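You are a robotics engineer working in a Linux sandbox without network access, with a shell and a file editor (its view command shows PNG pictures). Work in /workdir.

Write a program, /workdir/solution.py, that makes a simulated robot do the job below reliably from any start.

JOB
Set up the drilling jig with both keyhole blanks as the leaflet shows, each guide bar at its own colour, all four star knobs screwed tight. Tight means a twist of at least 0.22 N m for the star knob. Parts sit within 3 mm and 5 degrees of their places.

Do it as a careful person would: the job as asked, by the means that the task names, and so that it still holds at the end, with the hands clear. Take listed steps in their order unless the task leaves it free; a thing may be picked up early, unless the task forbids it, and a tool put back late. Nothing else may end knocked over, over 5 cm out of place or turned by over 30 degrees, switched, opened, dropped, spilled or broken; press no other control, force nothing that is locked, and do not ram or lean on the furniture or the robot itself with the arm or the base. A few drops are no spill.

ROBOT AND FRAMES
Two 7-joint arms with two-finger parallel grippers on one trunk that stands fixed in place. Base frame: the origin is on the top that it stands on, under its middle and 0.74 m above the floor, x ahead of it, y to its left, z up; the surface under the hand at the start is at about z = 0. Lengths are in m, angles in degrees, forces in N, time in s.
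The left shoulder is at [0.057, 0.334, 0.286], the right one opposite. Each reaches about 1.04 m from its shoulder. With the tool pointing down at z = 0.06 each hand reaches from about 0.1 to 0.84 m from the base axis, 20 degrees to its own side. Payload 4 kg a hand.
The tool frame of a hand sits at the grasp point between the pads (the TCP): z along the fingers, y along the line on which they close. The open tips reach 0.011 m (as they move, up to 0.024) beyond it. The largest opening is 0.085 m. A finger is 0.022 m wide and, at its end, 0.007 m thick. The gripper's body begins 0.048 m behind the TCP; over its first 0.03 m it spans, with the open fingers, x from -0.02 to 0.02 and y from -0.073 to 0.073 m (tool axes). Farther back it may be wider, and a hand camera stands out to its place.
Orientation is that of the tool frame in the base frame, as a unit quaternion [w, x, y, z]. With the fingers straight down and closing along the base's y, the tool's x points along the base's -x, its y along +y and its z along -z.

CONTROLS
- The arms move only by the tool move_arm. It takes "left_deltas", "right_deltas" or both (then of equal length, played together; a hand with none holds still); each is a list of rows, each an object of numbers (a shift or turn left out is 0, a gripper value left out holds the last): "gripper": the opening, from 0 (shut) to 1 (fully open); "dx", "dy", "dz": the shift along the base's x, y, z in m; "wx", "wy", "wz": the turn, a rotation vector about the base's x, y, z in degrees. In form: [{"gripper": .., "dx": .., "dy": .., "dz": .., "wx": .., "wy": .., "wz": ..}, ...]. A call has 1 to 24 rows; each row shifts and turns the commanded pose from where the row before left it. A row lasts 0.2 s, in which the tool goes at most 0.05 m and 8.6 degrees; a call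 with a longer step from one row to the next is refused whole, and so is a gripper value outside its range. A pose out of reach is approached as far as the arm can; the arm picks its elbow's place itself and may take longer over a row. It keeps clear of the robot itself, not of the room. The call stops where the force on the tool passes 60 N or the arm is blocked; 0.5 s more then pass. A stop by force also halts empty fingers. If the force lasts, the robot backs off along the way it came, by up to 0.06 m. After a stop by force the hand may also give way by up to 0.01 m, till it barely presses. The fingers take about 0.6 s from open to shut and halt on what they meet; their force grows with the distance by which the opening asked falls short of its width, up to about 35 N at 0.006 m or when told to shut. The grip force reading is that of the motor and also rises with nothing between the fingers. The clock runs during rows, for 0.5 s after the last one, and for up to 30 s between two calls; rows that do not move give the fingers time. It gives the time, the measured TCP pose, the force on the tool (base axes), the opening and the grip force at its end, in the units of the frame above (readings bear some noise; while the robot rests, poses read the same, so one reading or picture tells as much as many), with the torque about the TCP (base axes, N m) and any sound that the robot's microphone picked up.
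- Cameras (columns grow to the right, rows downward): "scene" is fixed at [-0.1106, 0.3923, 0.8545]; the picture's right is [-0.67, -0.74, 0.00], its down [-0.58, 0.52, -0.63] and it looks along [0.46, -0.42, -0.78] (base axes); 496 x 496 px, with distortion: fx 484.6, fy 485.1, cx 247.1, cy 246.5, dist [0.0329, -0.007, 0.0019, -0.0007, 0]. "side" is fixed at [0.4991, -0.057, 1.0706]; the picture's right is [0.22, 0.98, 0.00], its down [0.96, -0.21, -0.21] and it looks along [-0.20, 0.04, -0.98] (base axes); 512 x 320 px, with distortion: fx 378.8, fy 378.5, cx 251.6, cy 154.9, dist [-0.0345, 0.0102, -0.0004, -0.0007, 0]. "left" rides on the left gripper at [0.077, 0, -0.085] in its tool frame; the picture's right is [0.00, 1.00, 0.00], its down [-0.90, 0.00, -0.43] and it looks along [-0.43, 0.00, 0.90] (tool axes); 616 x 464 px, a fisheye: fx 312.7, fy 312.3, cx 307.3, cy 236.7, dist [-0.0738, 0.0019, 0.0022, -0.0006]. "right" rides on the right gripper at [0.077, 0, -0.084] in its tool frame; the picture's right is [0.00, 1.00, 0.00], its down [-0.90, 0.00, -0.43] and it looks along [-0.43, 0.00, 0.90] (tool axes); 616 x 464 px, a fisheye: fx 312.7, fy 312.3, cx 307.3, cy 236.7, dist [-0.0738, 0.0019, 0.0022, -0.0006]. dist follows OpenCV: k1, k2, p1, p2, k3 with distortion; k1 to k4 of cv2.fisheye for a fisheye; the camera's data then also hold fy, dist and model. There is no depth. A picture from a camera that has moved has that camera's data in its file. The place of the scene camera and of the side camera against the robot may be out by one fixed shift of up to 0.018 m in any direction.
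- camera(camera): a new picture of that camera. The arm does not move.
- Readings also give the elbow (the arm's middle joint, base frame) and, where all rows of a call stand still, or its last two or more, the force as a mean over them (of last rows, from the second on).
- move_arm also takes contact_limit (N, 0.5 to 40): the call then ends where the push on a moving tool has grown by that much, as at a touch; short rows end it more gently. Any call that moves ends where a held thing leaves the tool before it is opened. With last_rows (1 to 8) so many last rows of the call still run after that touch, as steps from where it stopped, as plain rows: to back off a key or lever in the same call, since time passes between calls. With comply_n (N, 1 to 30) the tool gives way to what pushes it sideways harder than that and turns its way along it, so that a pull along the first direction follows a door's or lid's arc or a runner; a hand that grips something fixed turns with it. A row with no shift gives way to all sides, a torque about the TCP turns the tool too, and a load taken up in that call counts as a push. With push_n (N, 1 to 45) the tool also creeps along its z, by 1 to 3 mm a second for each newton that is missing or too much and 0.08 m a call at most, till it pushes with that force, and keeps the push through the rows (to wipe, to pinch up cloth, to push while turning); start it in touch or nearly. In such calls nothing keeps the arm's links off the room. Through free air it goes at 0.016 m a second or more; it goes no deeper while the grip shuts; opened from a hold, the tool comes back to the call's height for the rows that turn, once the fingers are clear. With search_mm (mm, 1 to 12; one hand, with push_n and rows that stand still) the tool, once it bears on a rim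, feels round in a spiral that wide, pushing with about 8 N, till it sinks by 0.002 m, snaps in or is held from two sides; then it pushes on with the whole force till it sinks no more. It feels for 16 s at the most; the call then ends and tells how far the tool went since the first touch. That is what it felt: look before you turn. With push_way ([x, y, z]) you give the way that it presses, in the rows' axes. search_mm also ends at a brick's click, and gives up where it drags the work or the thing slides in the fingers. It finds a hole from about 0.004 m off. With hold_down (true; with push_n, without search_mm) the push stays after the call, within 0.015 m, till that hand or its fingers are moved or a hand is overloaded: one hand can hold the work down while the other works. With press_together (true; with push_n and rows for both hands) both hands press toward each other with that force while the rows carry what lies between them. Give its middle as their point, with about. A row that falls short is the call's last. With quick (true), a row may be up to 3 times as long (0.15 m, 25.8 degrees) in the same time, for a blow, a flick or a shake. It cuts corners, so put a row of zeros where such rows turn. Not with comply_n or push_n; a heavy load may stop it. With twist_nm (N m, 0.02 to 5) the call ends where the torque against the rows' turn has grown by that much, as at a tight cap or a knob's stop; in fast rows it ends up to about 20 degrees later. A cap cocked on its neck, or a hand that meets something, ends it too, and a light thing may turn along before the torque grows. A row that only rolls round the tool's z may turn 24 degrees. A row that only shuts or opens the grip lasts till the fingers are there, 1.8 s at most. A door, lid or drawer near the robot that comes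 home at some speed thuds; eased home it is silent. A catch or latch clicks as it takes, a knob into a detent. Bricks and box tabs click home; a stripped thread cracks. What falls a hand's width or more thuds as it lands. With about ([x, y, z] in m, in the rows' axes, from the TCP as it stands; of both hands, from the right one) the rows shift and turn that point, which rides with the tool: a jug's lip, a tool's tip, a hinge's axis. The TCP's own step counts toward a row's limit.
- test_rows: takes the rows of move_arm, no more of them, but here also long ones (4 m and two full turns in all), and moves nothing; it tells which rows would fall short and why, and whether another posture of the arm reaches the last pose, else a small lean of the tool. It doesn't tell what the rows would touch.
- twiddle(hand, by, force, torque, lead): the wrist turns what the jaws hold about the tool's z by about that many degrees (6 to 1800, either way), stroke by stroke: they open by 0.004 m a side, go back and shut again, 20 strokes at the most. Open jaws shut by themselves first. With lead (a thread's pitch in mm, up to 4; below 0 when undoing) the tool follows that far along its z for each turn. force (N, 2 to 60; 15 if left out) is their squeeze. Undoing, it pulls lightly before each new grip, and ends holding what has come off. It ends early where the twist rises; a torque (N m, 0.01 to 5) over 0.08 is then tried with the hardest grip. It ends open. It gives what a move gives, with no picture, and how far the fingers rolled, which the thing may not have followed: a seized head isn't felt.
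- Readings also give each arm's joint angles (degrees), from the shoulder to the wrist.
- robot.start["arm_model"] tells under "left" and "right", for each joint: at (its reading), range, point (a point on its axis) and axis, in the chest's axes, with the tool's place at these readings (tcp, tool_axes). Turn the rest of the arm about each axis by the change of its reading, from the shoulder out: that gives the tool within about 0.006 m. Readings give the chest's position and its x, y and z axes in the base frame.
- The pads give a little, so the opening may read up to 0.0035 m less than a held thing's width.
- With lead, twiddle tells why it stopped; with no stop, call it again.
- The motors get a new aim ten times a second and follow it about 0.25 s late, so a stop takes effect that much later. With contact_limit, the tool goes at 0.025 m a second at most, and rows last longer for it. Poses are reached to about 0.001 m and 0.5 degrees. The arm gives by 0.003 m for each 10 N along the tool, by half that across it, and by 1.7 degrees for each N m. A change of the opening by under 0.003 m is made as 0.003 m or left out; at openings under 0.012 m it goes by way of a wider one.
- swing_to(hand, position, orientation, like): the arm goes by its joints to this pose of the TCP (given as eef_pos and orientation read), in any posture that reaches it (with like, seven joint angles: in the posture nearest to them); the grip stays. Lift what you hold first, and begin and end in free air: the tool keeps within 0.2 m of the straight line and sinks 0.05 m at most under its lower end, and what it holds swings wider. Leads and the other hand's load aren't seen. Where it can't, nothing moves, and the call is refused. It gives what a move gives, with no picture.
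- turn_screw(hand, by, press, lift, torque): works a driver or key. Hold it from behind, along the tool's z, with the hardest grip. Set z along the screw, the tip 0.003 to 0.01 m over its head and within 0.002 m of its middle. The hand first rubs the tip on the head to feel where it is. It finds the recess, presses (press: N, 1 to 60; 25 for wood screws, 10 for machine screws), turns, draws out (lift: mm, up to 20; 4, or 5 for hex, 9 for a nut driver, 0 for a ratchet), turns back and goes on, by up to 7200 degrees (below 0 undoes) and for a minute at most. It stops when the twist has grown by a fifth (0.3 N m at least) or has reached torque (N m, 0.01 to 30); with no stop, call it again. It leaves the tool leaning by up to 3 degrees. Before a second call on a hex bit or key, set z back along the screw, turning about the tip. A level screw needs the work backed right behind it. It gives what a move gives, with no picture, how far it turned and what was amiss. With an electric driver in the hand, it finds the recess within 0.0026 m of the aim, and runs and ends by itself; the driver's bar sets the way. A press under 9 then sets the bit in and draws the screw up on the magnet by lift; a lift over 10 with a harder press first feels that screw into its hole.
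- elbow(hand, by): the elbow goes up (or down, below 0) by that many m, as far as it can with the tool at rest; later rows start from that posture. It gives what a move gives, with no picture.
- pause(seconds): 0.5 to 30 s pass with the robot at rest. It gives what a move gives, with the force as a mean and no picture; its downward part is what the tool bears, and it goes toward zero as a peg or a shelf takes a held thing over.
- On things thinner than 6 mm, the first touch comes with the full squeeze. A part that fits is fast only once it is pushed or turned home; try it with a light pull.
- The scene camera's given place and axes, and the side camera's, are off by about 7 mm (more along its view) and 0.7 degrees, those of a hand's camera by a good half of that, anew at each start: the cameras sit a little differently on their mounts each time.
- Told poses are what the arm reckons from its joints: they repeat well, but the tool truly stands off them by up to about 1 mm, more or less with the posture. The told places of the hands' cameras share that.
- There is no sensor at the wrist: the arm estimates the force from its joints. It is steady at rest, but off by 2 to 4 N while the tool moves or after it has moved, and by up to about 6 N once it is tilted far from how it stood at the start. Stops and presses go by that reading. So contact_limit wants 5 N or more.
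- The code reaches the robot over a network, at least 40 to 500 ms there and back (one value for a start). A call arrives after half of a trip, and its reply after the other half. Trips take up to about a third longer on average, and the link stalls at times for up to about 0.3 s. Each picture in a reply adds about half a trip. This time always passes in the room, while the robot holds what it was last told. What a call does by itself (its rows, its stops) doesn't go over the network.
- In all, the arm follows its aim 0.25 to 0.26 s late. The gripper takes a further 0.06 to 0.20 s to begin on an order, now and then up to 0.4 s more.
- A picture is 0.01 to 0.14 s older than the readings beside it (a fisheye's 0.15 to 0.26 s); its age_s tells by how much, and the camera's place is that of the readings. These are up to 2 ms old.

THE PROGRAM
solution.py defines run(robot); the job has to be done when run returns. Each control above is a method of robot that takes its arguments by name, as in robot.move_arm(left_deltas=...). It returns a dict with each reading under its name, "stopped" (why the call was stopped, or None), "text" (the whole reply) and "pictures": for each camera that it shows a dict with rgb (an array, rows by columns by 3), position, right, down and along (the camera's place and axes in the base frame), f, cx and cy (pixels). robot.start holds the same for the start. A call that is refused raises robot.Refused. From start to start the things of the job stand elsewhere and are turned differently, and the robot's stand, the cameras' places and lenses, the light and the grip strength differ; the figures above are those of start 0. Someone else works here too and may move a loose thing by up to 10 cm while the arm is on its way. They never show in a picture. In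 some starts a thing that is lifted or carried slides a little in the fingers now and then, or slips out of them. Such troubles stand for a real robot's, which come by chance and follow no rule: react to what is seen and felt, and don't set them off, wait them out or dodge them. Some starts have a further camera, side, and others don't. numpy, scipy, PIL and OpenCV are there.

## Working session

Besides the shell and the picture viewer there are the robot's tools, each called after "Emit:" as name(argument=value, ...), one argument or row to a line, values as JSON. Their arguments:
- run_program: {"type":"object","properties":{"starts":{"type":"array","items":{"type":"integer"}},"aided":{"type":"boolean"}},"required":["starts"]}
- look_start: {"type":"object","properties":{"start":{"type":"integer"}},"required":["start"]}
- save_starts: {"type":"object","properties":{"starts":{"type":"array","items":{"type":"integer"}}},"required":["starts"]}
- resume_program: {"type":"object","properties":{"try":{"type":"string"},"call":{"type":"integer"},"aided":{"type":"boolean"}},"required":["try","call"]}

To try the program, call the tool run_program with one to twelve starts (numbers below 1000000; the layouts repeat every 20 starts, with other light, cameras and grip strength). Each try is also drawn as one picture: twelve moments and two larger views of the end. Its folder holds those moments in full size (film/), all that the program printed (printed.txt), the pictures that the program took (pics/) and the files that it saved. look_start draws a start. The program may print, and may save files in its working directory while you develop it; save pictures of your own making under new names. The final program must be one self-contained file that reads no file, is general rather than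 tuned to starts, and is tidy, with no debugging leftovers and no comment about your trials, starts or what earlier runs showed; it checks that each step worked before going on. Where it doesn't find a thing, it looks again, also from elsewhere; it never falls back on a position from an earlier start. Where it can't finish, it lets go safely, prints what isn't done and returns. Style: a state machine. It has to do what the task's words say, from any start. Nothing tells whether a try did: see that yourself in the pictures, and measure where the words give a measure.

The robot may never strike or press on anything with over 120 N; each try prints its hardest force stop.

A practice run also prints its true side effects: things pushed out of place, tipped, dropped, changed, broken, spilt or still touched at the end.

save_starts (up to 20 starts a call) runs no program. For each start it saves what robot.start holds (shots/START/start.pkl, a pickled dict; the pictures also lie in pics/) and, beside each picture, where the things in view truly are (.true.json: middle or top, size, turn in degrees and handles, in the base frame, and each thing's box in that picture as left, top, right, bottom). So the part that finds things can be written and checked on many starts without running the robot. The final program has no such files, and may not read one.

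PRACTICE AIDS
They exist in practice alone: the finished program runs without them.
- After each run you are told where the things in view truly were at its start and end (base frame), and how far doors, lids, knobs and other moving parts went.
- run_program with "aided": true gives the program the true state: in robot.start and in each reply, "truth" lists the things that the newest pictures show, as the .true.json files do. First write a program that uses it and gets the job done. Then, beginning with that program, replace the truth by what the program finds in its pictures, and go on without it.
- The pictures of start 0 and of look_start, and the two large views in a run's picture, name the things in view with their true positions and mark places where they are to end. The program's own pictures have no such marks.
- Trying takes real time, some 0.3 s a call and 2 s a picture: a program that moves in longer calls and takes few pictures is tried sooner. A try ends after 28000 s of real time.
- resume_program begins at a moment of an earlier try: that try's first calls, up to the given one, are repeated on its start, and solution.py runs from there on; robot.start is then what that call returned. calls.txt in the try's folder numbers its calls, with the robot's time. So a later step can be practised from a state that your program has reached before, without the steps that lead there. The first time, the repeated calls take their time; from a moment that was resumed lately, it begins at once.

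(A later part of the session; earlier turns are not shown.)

```bash
cd /workdir && ls -la . src dev runs && wc -l src/*.py dev/*.py && cat src/1_geometry.py src/2_models.py
```

```text
.:
total 80
drwxr-xr-x  8 agent agent  4096 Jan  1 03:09 .
drwxr-xr-x 22 root  root   4096 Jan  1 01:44 ..
drwxr-xr-x  2 agent agent  4096 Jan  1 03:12 dev
drwxr-xr-x  2 agent agent  4096 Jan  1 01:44 pics
drwxr-xr-x  9 agent agent  4096 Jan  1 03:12 runs
drwxr-xr-x 22 agent agent  4096 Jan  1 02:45 shots
-rw-r--r--  1 agent agent 42144 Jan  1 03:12 solution.py
drwxr-xr-x  2 agent agent  4096 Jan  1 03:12 src
drwxr-xr-x  3 agent agent  4096 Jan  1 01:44 start0
-rw-r--r--  1 agent agent  1003 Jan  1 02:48 truth.py

dev:
total 56
drwxr-xr-x 2 agent agent 4096 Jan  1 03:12 .
drwxr-xr-x 8 agent agent 4096 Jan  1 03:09 ..
-rw-r--r-- 1 agent agent 3312 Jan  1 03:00 ba.py
-rw-r--r-- 1 agent agent 1133 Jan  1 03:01 ba2.py
-rw-r--r-- 1 agent agent 2943 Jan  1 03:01 ba3.py
-rw-r--r-- 1 agent agent 1530 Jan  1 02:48 base0.py
-rw-r--r-- 1 agent agent 3657 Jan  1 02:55 cam.py
-rw-r--r-- 1 agent agent  176 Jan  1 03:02 he0.npy
-rw-r--r-- 1 agent agent  731 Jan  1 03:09 lib.py
-rw-r--r-- 1 agent agent 1293 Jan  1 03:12 main_survey.py
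-rw-r--r-- 1 agent agent  122 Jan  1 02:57 ov.py
-rw-r--r-- 1 agent agent  233 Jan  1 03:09 t1.py
-rw-r--r-- 1 agent agent 1335 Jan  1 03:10 t2.py
-rw-r--r-- 1 agent agent 1003 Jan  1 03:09 truth.py

runs:
total 36
drwxr-xr-x 9 agent agent 4096 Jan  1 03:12 .
drwxr-xr-x 8 agent agent 4096 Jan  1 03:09 ..
drwxr-xr-x 3 agent agent 4096 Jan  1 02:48 002_start5
drwxr-xr-x 4 agent agent 4096 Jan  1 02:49 003_start0
drwxr-xr-x 4 agent agent 4096 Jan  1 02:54 004_start0
drwxr-xr-x 4 agent agent 4096 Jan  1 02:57 005_start0
drwxr-xr-x 4 agent agent 4096 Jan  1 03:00 006_start0
drwxr-xr-x 4 agent agent 4096 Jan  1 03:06 007_start0
drwxr-xr-x 4 agent agent 4096 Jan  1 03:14 008_start0

src:
total 56
drwxr-xr-x 2 agent agent  4096 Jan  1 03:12 .
drwxr-xr-x 8 agent agent  4096 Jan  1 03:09 ..
-rw-r--r-- 1 agent agent  4059 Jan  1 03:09 1_geometry.py
-rw-r--r-- 1 agent agent  6242 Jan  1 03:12 2_models.py
-rw-r--r-- 1 agent agent  9723 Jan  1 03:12 3_picture.py
-rw-r--r-- 1 agent agent  3122 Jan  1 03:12 4_finding.py
-rw-r--r-- 1 agent agent  6934 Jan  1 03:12 5_arm.py
-rw-r--r-- 1 agent agent 10771 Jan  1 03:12 6_cell.py
  130 src/1_geometry.py
  129 src/2_models.py
  193 src/3_picture.py
   60 src/4_finding.py
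  156 src/5_arm.py
  203 src/6_cell.py
   52 dev/ba.py
   19 dev/ba2.py
   38 dev/ba3.py
   26 dev/base0.py
   61 dev/cam.py
   13 dev/lib.py
   24 dev/main_survey.py
    3 dev/ov.py
    3 dev/t1.py
   14 dev/t2.py
   20 dev/truth.py
 1144 total
"""Set up the drilling jig as its leaflet shows.

A state machine takes the leaflet's steps in order: locating pins, backing
strips, keyhole blanks, guide bars, drill bushes, star knobs.  Every part is
found with a hand camera, measured again just before it is gripped, lined up
with the jig in a picture that shows both, seated by feel and then checked.

Lengths are in m and angles in radians; shapes are written in mm.  A pose is a
4 x 4 matrix.  A part's own frame lies in the middle of its underside, z up.
"""
import itertools
from collections import namedtuple
from dataclasses import dataclass, field

import cv2
import numpy as np
from scipy import ndimage, optimize
from scipy.spatial.transform import Rotation

MM = 1e-3
DEG = np.pi / 180
UP = np.array([0.0, 0.0, 1.0])


# ---------------------------------------------------------------- geometry

def pose(position=(0, 0, 0), rotation=np.eye(3)):
    T = np.eye(4)
    T[:3, :3], T[:3, 3] = rotation, position
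    return T


def shift(x=0.0, y=0.0, z=0.0):
    return pose((x, y, z))


def turn(x=0.0, y=0.0, z=0.0):
    return pose(rotation=cv2.Rodrigues(np.array([x, y, z], float))[0])


def planar(x, y, yaw=0.0, z=0.0):
    return shift(x, y, z) @ turn(z=yaw)


def inverse(T):
    return pose(-T[:3, :3].T @ T[:3, 3], T[:3, :3].T)


def apply(T, points):
    return np.asarray(points) @ T[:3, :3].T + T[:3, 3]


def nudged(T, step):
    """The pose after a small shift and turn in its own frame."""
    return T @ shift(*step[:3]) @ turn(*step[3:])


def rotation_between(A, B):
    """The rotation vector, in base axes, that takes pose A to pose B."""
    return Rotation.from_matrix(B[:3, :3] @ A[:3, :3].T).as_rotvec()


def heading(T):
    """The turn of a pose about the vertical, read from its y axis."""
    return np.arctan2(-T[0, 1], T[1, 1])


def wrap(angle, period=2 * np.pi):
    return (angle + period / 2) % period - period / 2


def apart(A, B):
    """The level distance between two poses."""
    return np.hypot(*(A[:2, 3] - B[:2, 3]))


def unit(v):
    return v / (np.linalg.norm(v, axis=-1, keepdims=True) + 1e-12)


class Box:
    """A box, or with `disc` an upright cylinder, for clearance and sight tests."""

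    def __init__(self, T, half, disc=False):
        self.T, self.half, self.disc = T, np.asarray(half, float), disc

    @classmethod
    def span(cls, x, y, z, disc=False):
        low, high = np.sort(np.array([x, y, z], float) * MM).T
        return cls(pose((low + high) / 2), (high - low) / 2, disc)

    def at(self, T):
        return Box(T @ self.T, self.half, self.disc)

    def local(self, points):
        return (points - self.T[:3, 3]) @ self.T[:3, :3]

    def distance(self, points):
        q = np.abs(self.local(points))
        if self.disc:
            q = np.stack([np.hypot(q[:, 0], q[:, 1]), q[:, 2]], axis=1) - self.half[1:]
        else:
            q = q - self.half
        return np.linalg.norm(np.maximum(q, 0), axis=1) + np.minimum(q.max(axis=1), 0)

    def hides(self, eye, points, margin=1 * MM):
        """Which of the points this box covers as seen from `eye`."""
        start = self.local(eye)
        way = self.local(points) - start + 1e-12
        a, b = (-self.half - margin - start) / way, (self.half + margin - start) / way
        enter, leave = np.minimum(a, b).max(axis=-1), np.maximum(a, b).min(axis=-1)
        return (enter < leave) & (enter < 1) & (leave > 0)

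    def skin(self, pitch):
        """Points all over the surface, about `pitch` apart."""
        x, y, z = (np.linspace(-1, 1, int(np.ceil(2 * h / pitch)) + 1) for h in self.half)
        grid = np.array(list(itertools.product(x, y, z)))
        grid = grid[np.abs(grid).max(axis=1) == 1]
        if self.disc:
            grid[:, :2] = unit(grid[:, :2]) * np.abs(grid[:, :2]).max(axis=1, keepdims=True)
        return apply(self.T, grid * self.half)


def cylinder(radius, z, x=0.0, y=0.0):
    return Box.span((x - radius, x + radius), (y - radius, y + radius), z, disc=True)


def placed(boxes, T):
    return [box.at(T) for box in boxes]


# ---------------------------------------------------------------- what things look like

# Directions in RGB along which the inside of an outline exceeds its outside.
RED, BLUE, WOOD = np.array([0.8, -0.45, -0.4]), np.array([-0.75, -0.3, 0.55]), np.array([0.85, 0.4, -0.3])
GOLD, LIGHT = np.array([0.7, 0.3, -0.65]), np.array([0.65, 0.6, 0.45])

# Points along edges, with outward normals, colour steps, and whether a side face can lie beyond.
Edges = namedtuple("Edges", "points normals tones walled")


def joined(*edges):
    return Edges(*(np.concatenate(column) for column in zip(*edges)))


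def circle(radius, x=0.0, y=0.0, corners=24):
    angle = np.arange(corners) * 2 * np.pi / corners
    return np.c_[x + radius * np.cos(angle), y + radius * np.sin(angle)]


def rectangle(half_x, half_y, x=0.0, y=0.0):
    return np.array([[-1, -1], [1, -1], [1, 1], [-1, 1]]) * [half_x, half_y] + np.array([x, y], float)


def mirrored(half):
    """The outline whose left half, from +x round to -x, is given."""
    return np.array(half + [(x, -y) for x, y in reversed(half)], float)


def outline_edges(outline, z, tone, walled=False, pitch=4.0):
    """Edges along an anticlockwise outline at height z."""
    points, normals = [], []
    for a, b in zip(outline, np.roll(outline, -1, axis=0)):
        count = max(1, int(np.linalg.norm(b - a) / pitch))
        points += [np.r_[a + (b - a) * (i + 0.5) / count, z] * MM for i in range(count)]
        normals += [np.cross(np.r_[unit(b - a), 0], UP)] * count
    return Edges(np.array(points), np.array(normals), np.tile(tone, (len(points), 1)),
                 np.full(len(points), walled))


def hole_edges(centres, radius, z, tone=LIGHT):
    return joined(*(outline_edges(circle(radius, x, y), z, -tone) for x, y in centres))


@dataclass(eq=False)
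class Kind:
    name: str
    colour: str             # the colour class that marks it
    outline: np.ndarray     # of its top face, mm
    height: float
    period: float           # the turn that maps it on itself, 0 if it is round
    edges: Edges
    solids: list


def prism(name, colour, tone, outline, height, period, *marks, solids=None):
    low, high = outline.min(axis=0), outline.max(axis=0)
    solids = solids or [Box.span((low[0], high[0]), (low[1], high[1]), (0, height))]
    edges = joined(outline_edges(outline, height, tone, walled=True), *marks)
    return Kind(name, colour, outline, height * MM, period, edges, solids)


# The jig's plate: x points to its red end.
PLATE_TOP = 18.0
ROW = {"red": 47.0, "blue": -47.0}
STUD_Y, STUD_TOP = 82.0, 68.0
STUDS = [(x, side * STUD_Y) for x in ROW.values() for side in (1, -1)]
PIN_HOLES = [(71.45, 56.85), (71.35, 0.0), (71.45, -56.85), (-70.1, 44.6), (-71.9, 0.0), (-70.1, -44.6)]
BUSH_Y = {"red": 45.2, "blue": 37.0}
PATCHES = [(colour, rectangle(21, 22.85, x, side * 85.1)) for colour, x in ROW.items() for side in (1, -1)]
PLATE = prism("plate", "grey", LIGHT, rectangle(97.1, 109.8), PLATE_TOP, 2 * np.pi,
              hole_edges(PIN_HOLES, 4.05, PLATE_TOP),
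              *(outline_edges(patch, PLATE_TOP, RED if colour == "red" else BLUE) for colour, patch in PATCHES))
STUD_SOLIDS = [cylinder(4, (PLATE_TOP, STUD_TOP), x, y) for x, y in STUDS]

# The block in which the pins stand.
PIN_SEATS = [(x, y) for x in (-18.0, 18.0) for y in (-36.0, 0.0, 36.0)]
PIN_BLOCK = prism("pin block", "wood", WOOD, rectangle(34, 52), 16, np.pi)

# A leaflet's face is the xy plane of its frame, its lower edge the y axis.
LEAFLET_HALF = 215.0
LEAFLET_LEAN = turn(y=-61 * DEG)
LEAFLET_SOLID = Box.span((0, 330), (-LEAFLET_HALF, LEAFLET_HALF), (-150, 0))
LEAFLET_EDGES = outline_edges(rectangle(60, LEAFLET_HALF, 64), 0, LIGHT, pitch=8)
LEAFLET_EDGES = Edges(*(column[LEAFLET_EDGES.normals[:, 0] < 0.5] for column in LEAFLET_EDGES))

STUD_HOLES = [(0, STUD_Y), (0, -STUD_Y)]
PIN = prism("locating pin", "grey", LIGHT, circle(4), 46, 0, solids=[cylinder(4, (0, 46))])
STRIP = prism("backing strip", "wood", WOOD, rectangle(15, 95.1), 10, np.pi, hole_edges(STUD_HOLES, 4.5, 10))
KEYHOLE = mirrored([(19.4, 2), (17.7, 6.1), (14.1, 9.7), (10, 11.3), (6, 11.3), (2, 9.9), (-4.5, 6.05),
                    (-9.5, 6.05), (-9.8, 12), (-22.5, 0.2)])
BLANK = prism("keyhole blank", "wood", WOOD,
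              mirrored([(66.2, 36.1), (80, 46), (80, 52.95), (-80, 39), (-80, 28), (-68, 18)]), 10, 2 * np.pi,
              outline_edges(KEYHOLE, 10, -WOOD, pitch=2.5))
BARS = {colour: prism(colour + " guide bar", colour, tone, rectangle(12.1, 95), 29, np.pi,
                      hole_edges(STUD_HOLES, 4.5, 29, unit(tone + LIGHT)),
                      hole_edges([(0, BUSH_Y[colour]), (0, -BUSH_Y[colour])], 5.2, 29, unit(tone + 0.3 * LIGHT)))
        for colour, tone in (("red", RED), ("blue", BLUE))}
BUSH = prism("drill bush", "gold", GOLD, circle(8), 21, 0, solids=[cylinder(5, (0, 9)), cylinder(8, (9, 21))])
STAR = circle(1, corners=48) * (14.3 + 2.0 * np.cos(np.arange(48) * np.pi / 4))[:, None]
KNOB = prism("star knob", "dark", -LIGHT, STAR, 28, np.pi / 3, solids=[cylinder(9, (0, 15)), cylinder(16.3, (15, 28))])


# ---------------------------------------------------------------- the robot's own shape

FULL_OPENING = 0.085
POINTING_DOWN = turn(y=np.pi)
CAMERA_AT = np.array([0.077, 0.0, -0.085])
TRUNK = [cylinder(50, (0, 100)), Box.span((-124, 70), (-37, 37), (97, 125)),
         cylinder(20, (0, 900)).at(shift(-0.012, 0, 0.115) @ turn(y=-13.4 * DEG))]


def tip_reach(opening):
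    """How far the fingertips stand beyond the TCP."""
    return np.sqrt(0.05715 ** 2 - (opening / 2 - 0.0052) ** 2) - 0.0330


def finger_boxes(opening):
    face, tip = opening / 2 / MM, tip_reach(opening) / MM
    links = [(11, (0, 7), (tip - 38, tip)), (11, (7, 14), (tip - 40, tip - 6.5)),
             (15, (-1, 32), (tip - 56, tip - 38)), (20, (-4, min(40, 73 - face)), (-48, tip - 54))]
    return [Box.span((-x, x), side * (face + np.array(y)), z) for x, y, z in links for side in (1, -1)]


PALM = Box.span((-20, 20), (-73, 73), (-100, -48))
HAND_BODY = [PALM, cylinder(40, (-150, -100)), cylinder(47, (-310, -150)),
             Box.span((-58, -30), (-21, 21), (-126, -86)), Box.span((40, 97), (-18, 18), (-128, -80)),
             Box.span((30, 92), (-47, 47), (-185, -133))]
```

```bash
cd /workdir && cat src/3_picture.py src/4_finding.py
```

```text
# ---------------------------------------------------------------- pictures

Fit = namedtuple("Fit", "pose score count")


def ramp(value, low, high):
    return np.clip((value - low) / (high - low), 0, 1)


class Picture:
    """One picture, with its camera's pose corrected by the mount found in calibration."""

    def __init__(self, data, mount=np.eye(4), grey=np.zeros(3), hand=()):
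        axes = Rotation.from_matrix(np.array([data["right"], data["down"], data["along"]]).T)
        self.told = pose(data["position"], axes.as_matrix())
        self.T = self.told @ mount
        self.focal = np.array([data["f"], data.get("fy", data["f"])])
        self.centre = np.array([data["cx"], data["cy"]])
        self.dist = list(data.get("dist", [])) + [0.0] * 5
        self.fisheye = data.get("model") == "fisheye"
        self.image = cv2.GaussianBlur(np.asarray(data["rgb"], np.float32), (0, 0), 0.7)
        self.grey = grey            # the log colour of neutral grey in this camera
        self.hand = list(hand)      # the boxes of the hand that stand in the picture
        self._classes = None

    @property
    def eye(self):
        return self.T[:3, 3]

    def project(self, points):
        x, y, z = np.moveaxis((points - self.eye) @ self.T[:3, :3], -1, 0)
        k = self.dist
        if self.fisheye:
            r = np.hypot(x, y) + 1e-12
            a = np.arctan2(r, z)
            scale = a * np.polyval([k[3], k[2], k[1], k[0], 1], a * a) / r
            u, v = x * scale, y * scale
        else:
            x, y = np.clip([x / np.maximum(z, 1e-3), y / np.maximum(z, 1e-3)], -1.5, 1.5)
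            r2 = x * x + y * y
            scale = np.polyval([k[4], k[1], k[0], 1], r2)
            u = x * scale + 2 * k[2] * x * y + k[3] * (r2 + 2 * x * x)
            v = y * scale + 2 * k[3] * x * y + k[2] * (r2 + 2 * y * y)
        return np.stack([u, v], axis=-1) * self.focal + self.centre

    def shows(self, points, blockers=()):
        """Which points lie in the picture and are covered neither by the hand nor by `blockers`."""
        pixel = self.project(points)
        size = np.array(self.image.shape[1::-1])
        seen = ((pixel > 3) & (pixel < size - 4)).all(axis=-1)
        if self.fisheye:
            seen &= np.linalg.norm((pixel - self.centre) / self.focal, axis=-1) < 0.94
        for box in self.hand + list(blockers):
            seen &= ~box.hides(self.eye, points)
        return seen

    def sample(self, image, pixels):
        pixels = pixels.astype(np.float32)
        return cv2.remap(image, pixels[..., 0], pixels[..., 1], cv2.INTER_LINEAR, borderMode=cv2.BORDER_REPLICATE)

    def colour_at(self, points):
        """The median log colour at those of the points that are in view."""
        pixels = self.project(points[self.shows(points)])
        return np.median(np.log(self.sample(self.image, pixels[None])[0] + 6), axis=0)

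    def regrade(self, grey):
        self.grey, self._classes = grey, None

    def classes(self):
        """How much each pixel belongs to each colour class; also its log brightness against the mat."""
        if self._classes is None:
            log = np.log(self.image + 6) - self.grey
            red, blue = log[..., 0] - log[..., 1], log[..., 2] - log[..., 1]
            warm, light = red - blue, log.mean(axis=2)
            mat = (warm < -0.07) & (warm > -0.35) & (self.image[..., 2] > 30)
            light = light - np.median(light[mat] if mat.any() else light)
            self._classes = {
                "red": ramp(red, 0.5, 0.75),
                "blue": ramp(-warm, 0.42, 0.62),
                "wood": ramp(warm, 0.1, 0.24) * ramp(-red, -0.6, -0.45) * ramp(blue, -0.7, -0.5),
                "gold": ramp(-blue, 0.5, 0.8) * ramp(-red, -0.8, -0.6),
                "paper": ramp(light, 0.2, 0.45) * ramp(warm, -0.1, -0.02),
                "light": light,
                "warm": warm,
            }
        return self._classes

    def find_edges(self, edges, T, reach, blockers=()):
        """For the model's edge points in view: those points, the pixel of the nearby edge, its normal, and whether there is one."""
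        points, normals = apply(T, edges.points), edges.normals @ T[:3, :3].T
        facing = (normals * unit(self.eye - points)).sum(axis=1) > 0.03
        use = self.shows(points, blockers) & ~(edges.walled & facing)
        points, normals = points[use], normals[use]
        if not use.any():
            return points, points[:, :2], points[:, :2], use[use]
        pixel = self.project(points)
        along = self.project(points + MM * np.cross(T[:3, 2], normals)) - pixel
        across = unit(along[:, ::-1] * [1, -1])
        across *= np.sign(((self.project(points + MM * normals) - pixel) * across).sum(axis=1))[:, None]
        steps = np.arange(-reach - 1.5, reach + 1.51, 0.5)
        profile = self.sample(self.image, pixel[:, None] + steps[:, None] * across[:, None])
        profile = (profile * edges.tones[use][:, None]).sum(axis=2)
        drop, steps = profile[:, :-4] - profile[:, 4:], steps[2:-2]
        best = (drop * (1 - 0.4 * (steps / steps[-1]) ** 2))[:, 1:-1].argmax(axis=1) + 1
        before, peak, after = (drop[np.arange(len(best)), best + i] for i in (-1, 0, 1))
        offset = steps[best] + 0.25 * (before - after) / np.minimum(before - 2 * peak + after, -1e-6)
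        found = (peak > 4) & (np.abs(offset - steps[best]) < 0.6)
        return edges.points[use], pixel + np.where(found, offset, 0)[:, None] * across, across, found

    def misfit(self, marks, T):
        points, pixel, across, found = marks
        return ((self.project(apply(T, points)) - pixel) * across).sum(axis=1)[found]

    def fit(self, edges, start, spread, reaches=(7, 4, 2, 2), blockers=()):
        """Move a model from `start` on to the edges in the picture; `spread` says how freely in each direction."""
        spread, step = np.asarray(spread, float), np.zeros(6)
        for reach in reaches:
            marks = self.find_edges(edges, nudged(start, step), reach, blockers)
            if marks[3].sum() < 6:
                return Fit(start, 0.0, len(marks[3]))
            slope = np.stack([self.misfit(marks, nudged(start, step + 1e-5 * axis)) for axis in np.eye(6)], axis=1)
            error = self.misfit(marks, nudged(start, step))
            slope = (slope - error[:, None]) / 1e-5
            change = np.zeros(6)
            for _ in range(6):
                weight = 2.0 / (1 + ((error + slope @ change) / max(0.4, reach / 4)) ** 2)
                change = np.linalg.solve((slope.T * weight) @ slope + np.diag(spread ** -2),
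                                         -(slope.T * weight) @ error - step / spread ** 2)
            step += change
        good = np.abs(self.misfit(marks, nudged(start, step))) < 1.0
        return Fit(nudged(start, step), good.sum() / len(marks[3]), len(marks[3]))


class Grid:
    """A level, square lattice of points; index (i, j) runs along the base's x and y."""

    def __init__(self, centre, half, pitch):
        self.pitch, count = pitch, int(half / pitch)
        self.corner = np.asarray(centre[:2]) - count * pitch
        line = np.arange(2 * count + 1) * pitch
        self.xy = self.corner + np.stack(np.meshgrid(line, line, indexing="ij"), axis=-1)

    def points(self, z):
        return np.dstack([self.xy, np.full(self.xy.shape[:2], z)])

    def lay(self, picture, z, *colours):
        """The picture's colour classes as they fall on the plane at height z, then where it shows that plane."""
        points = self.points(z)
        pixels = picture.project(points)
        return [picture.sample(picture.classes()[colour], pixels) for colour in colours] + [picture.shows(points)]

    def stencil(self, outlines, yaw, half):
        """A kernel that is 1 inside the turned outlines."""
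        count = int(half * MM / self.pitch) + 1
        kernel = np.zeros((2 * count + 1,) * 2, np.uint8)
        for outline in outlines:
            corners = outline @ turn(z=yaw)[:2, :2].T * MM / self.pitch + count
            cv2.fillPoly(kernel, [np.round(corners[:, ::-1] * 16).astype(np.int32)], 1, shift=4)
        return kernel.astype(np.float32)

    def match(self, layers, period, step=5 * DEG):
        """Slide and turn a pattern over the lattice; gives the best score and turn at each point.

        Each layer is a map of +1, -1 or 0 (unseen), the outlines where it should be +1, and those where it should be -1.
        """
        half = max(np.linalg.norm(outline, axis=1).max() for _, on, off in layers for outline in on + off)
        yaws = np.arange(0, period - 1e-6, step) if period else np.zeros(1)
        scores = []
        for yaw in yaws:
            score = 0
            for signs, on, off in layers:
                inside = self.stencil(on, yaw, half)
                outside = self.stencil(off, yaw, half) * (1 - inside)
                kernel = inside / inside.sum() - outside / outside.sum()
                score = score + cv2.filter2D(signs, -1, kernel, borderType=cv2.BORDER_CONSTANT)
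            scores.append(score / (2 * len(layers)))
        return np.max(scores, axis=0), yaws[np.argmax(scores, axis=0)]

    def peaks(self, score, yaw, least, spacing):
        """Scores and poses of the local maxima, best first."""
        tops = np.argwhere((score > least) & (score == ndimage.maximum_filter(score, 5)))
        kept = []
        for i, j in sorted(tops, key=lambda top: -score[tuple(top)]):
            T = planar(*self.xy[i, j], yaw[i, j])
            if all(apart(T, other) > spacing for _, other in kept):
                kept.append((float(score[i, j]), T))
        return kept


def signed(share, seen):
    return ((2 * share - 1) * seen).astype(np.float32)


# ---------------------------------------------------------------- finding things

ON_TABLE = np.array([20 * MM, 20 * MM, 0.7 * MM, 0.002, 0.002, 0.2])    # how freely a resting thing is fitted


def spot_plate(picture, grid):
    """Scores and rough poses of the plate, from its red and blue patches."""
    *shares, seen = grid.lay(picture, PLATE_TOP * MM, *ROW)
    layers = [(signed(share, seen), [patch for c, patch in PATCHES if c == colour], [rectangle(45, 130, x)])
              for share, (colour, x) in zip(shares, ROW.items())]
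    return grid.peaks(*grid.match(layers, 2 * np.pi), 0.35, 0.1)[:1]


def measure_plate(picture, near):
    """The plate's pose in a hand camera's picture, with no trust in the camera's mount."""
    for _, rough in spot_plate(picture, Grid(near[:2, 3], 0.22, 2 * MM)):
        fit = picture.fit(PLATE.edges, rough, [10 * MM] * 3 + [0.015, 0.015, 0.1], (14, 8, 4, 2, 2), placed(STUD_SOLIDS, rough))
        if fit.score > 0.55 and fit.count > 100:
            return fit.pose
    return None


def solve_mount(views):
    """The camera's true place on its mount, and the plate's pose, from pictures of the plate around the wrist's axis."""
    marks = [picture.find_edges(PLATE.edges, T, 2, placed(STUD_SOLIDS, T)) for picture, T in views]
    first = views[0][1]
    start = planar(*first[:2, 3], heading(first))
    spread = np.array([3 * MM] * 3 + [0.005] * 3 + [1, 1, 0.5 * MM, 0.0015, 0.0015, 1])

    def errors(step, softness):
        result = []
        for (picture, _), mark in zip(views, marks):
            picture.T = nudged(picture.told, step[:6])
            result.append(picture.misfit(mark, nudged(start, step[6:])))
        result = np.concatenate(result)
        return np.r_[np.sign(result) * np.sqrt(np.log1p((result / softness) ** 2)) * softness, step / spread]

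    step = np.zeros(12)
    for softness in (10, 2, 0.5):
        step = optimize.least_squares(errors, step, x_scale=MM, args=(softness,)).x
    return nudged(np.eye(4), step[:6]), nudged(start, step[6:]), np.median(np.abs(errors(step, 10)[:-12]))


def spot_leaflets(pictures, grid):
    """The poses of the leaflets that stand on the table, from their white lower edges."""
    laid = [grid.lay(picture, 0.0, "paper") for picture in pictures]
    signs = sum(signed(*maps) for maps in laid) / np.maximum(sum(seen.astype(np.float32) for _, seen in laid), 1)
    ends = [side * (LEAFLET_HALF - 14) for side in (1, -1)]
    beyond = [side * (LEAFLET_HALF + 24) for side in (1, -1)]
    layers = [(signs, [rectangle(8, LEAFLET_HALF, 10)], [rectangle(6, LEAFLET_HALF, -8)]),
              (signs, [rectangle(8, 12, 10, y) for y in ends], [rectangle(10, 16, 0, y) for y in beyond])]
    poses = []
    for _, T in grid.peaks(*grid.match(layers, 2 * np.pi, 3 * DEG), 0.6, 0.3)[:2]:
        fits = [picture.fit(LEAFLET_EDGES, T @ LEAFLET_LEAN, [8 * MM, 10 * MM, 4 * MM, 0.02, 0.01, 0.02], (10, 6, 3))
                for picture in pictures]
        best = max(fits, key=lambda fit: fit.score * fit.count)
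        poses.append(best.pose if best.score > 0.5 else T @ LEAFLET_LEAN)
    return poses
```

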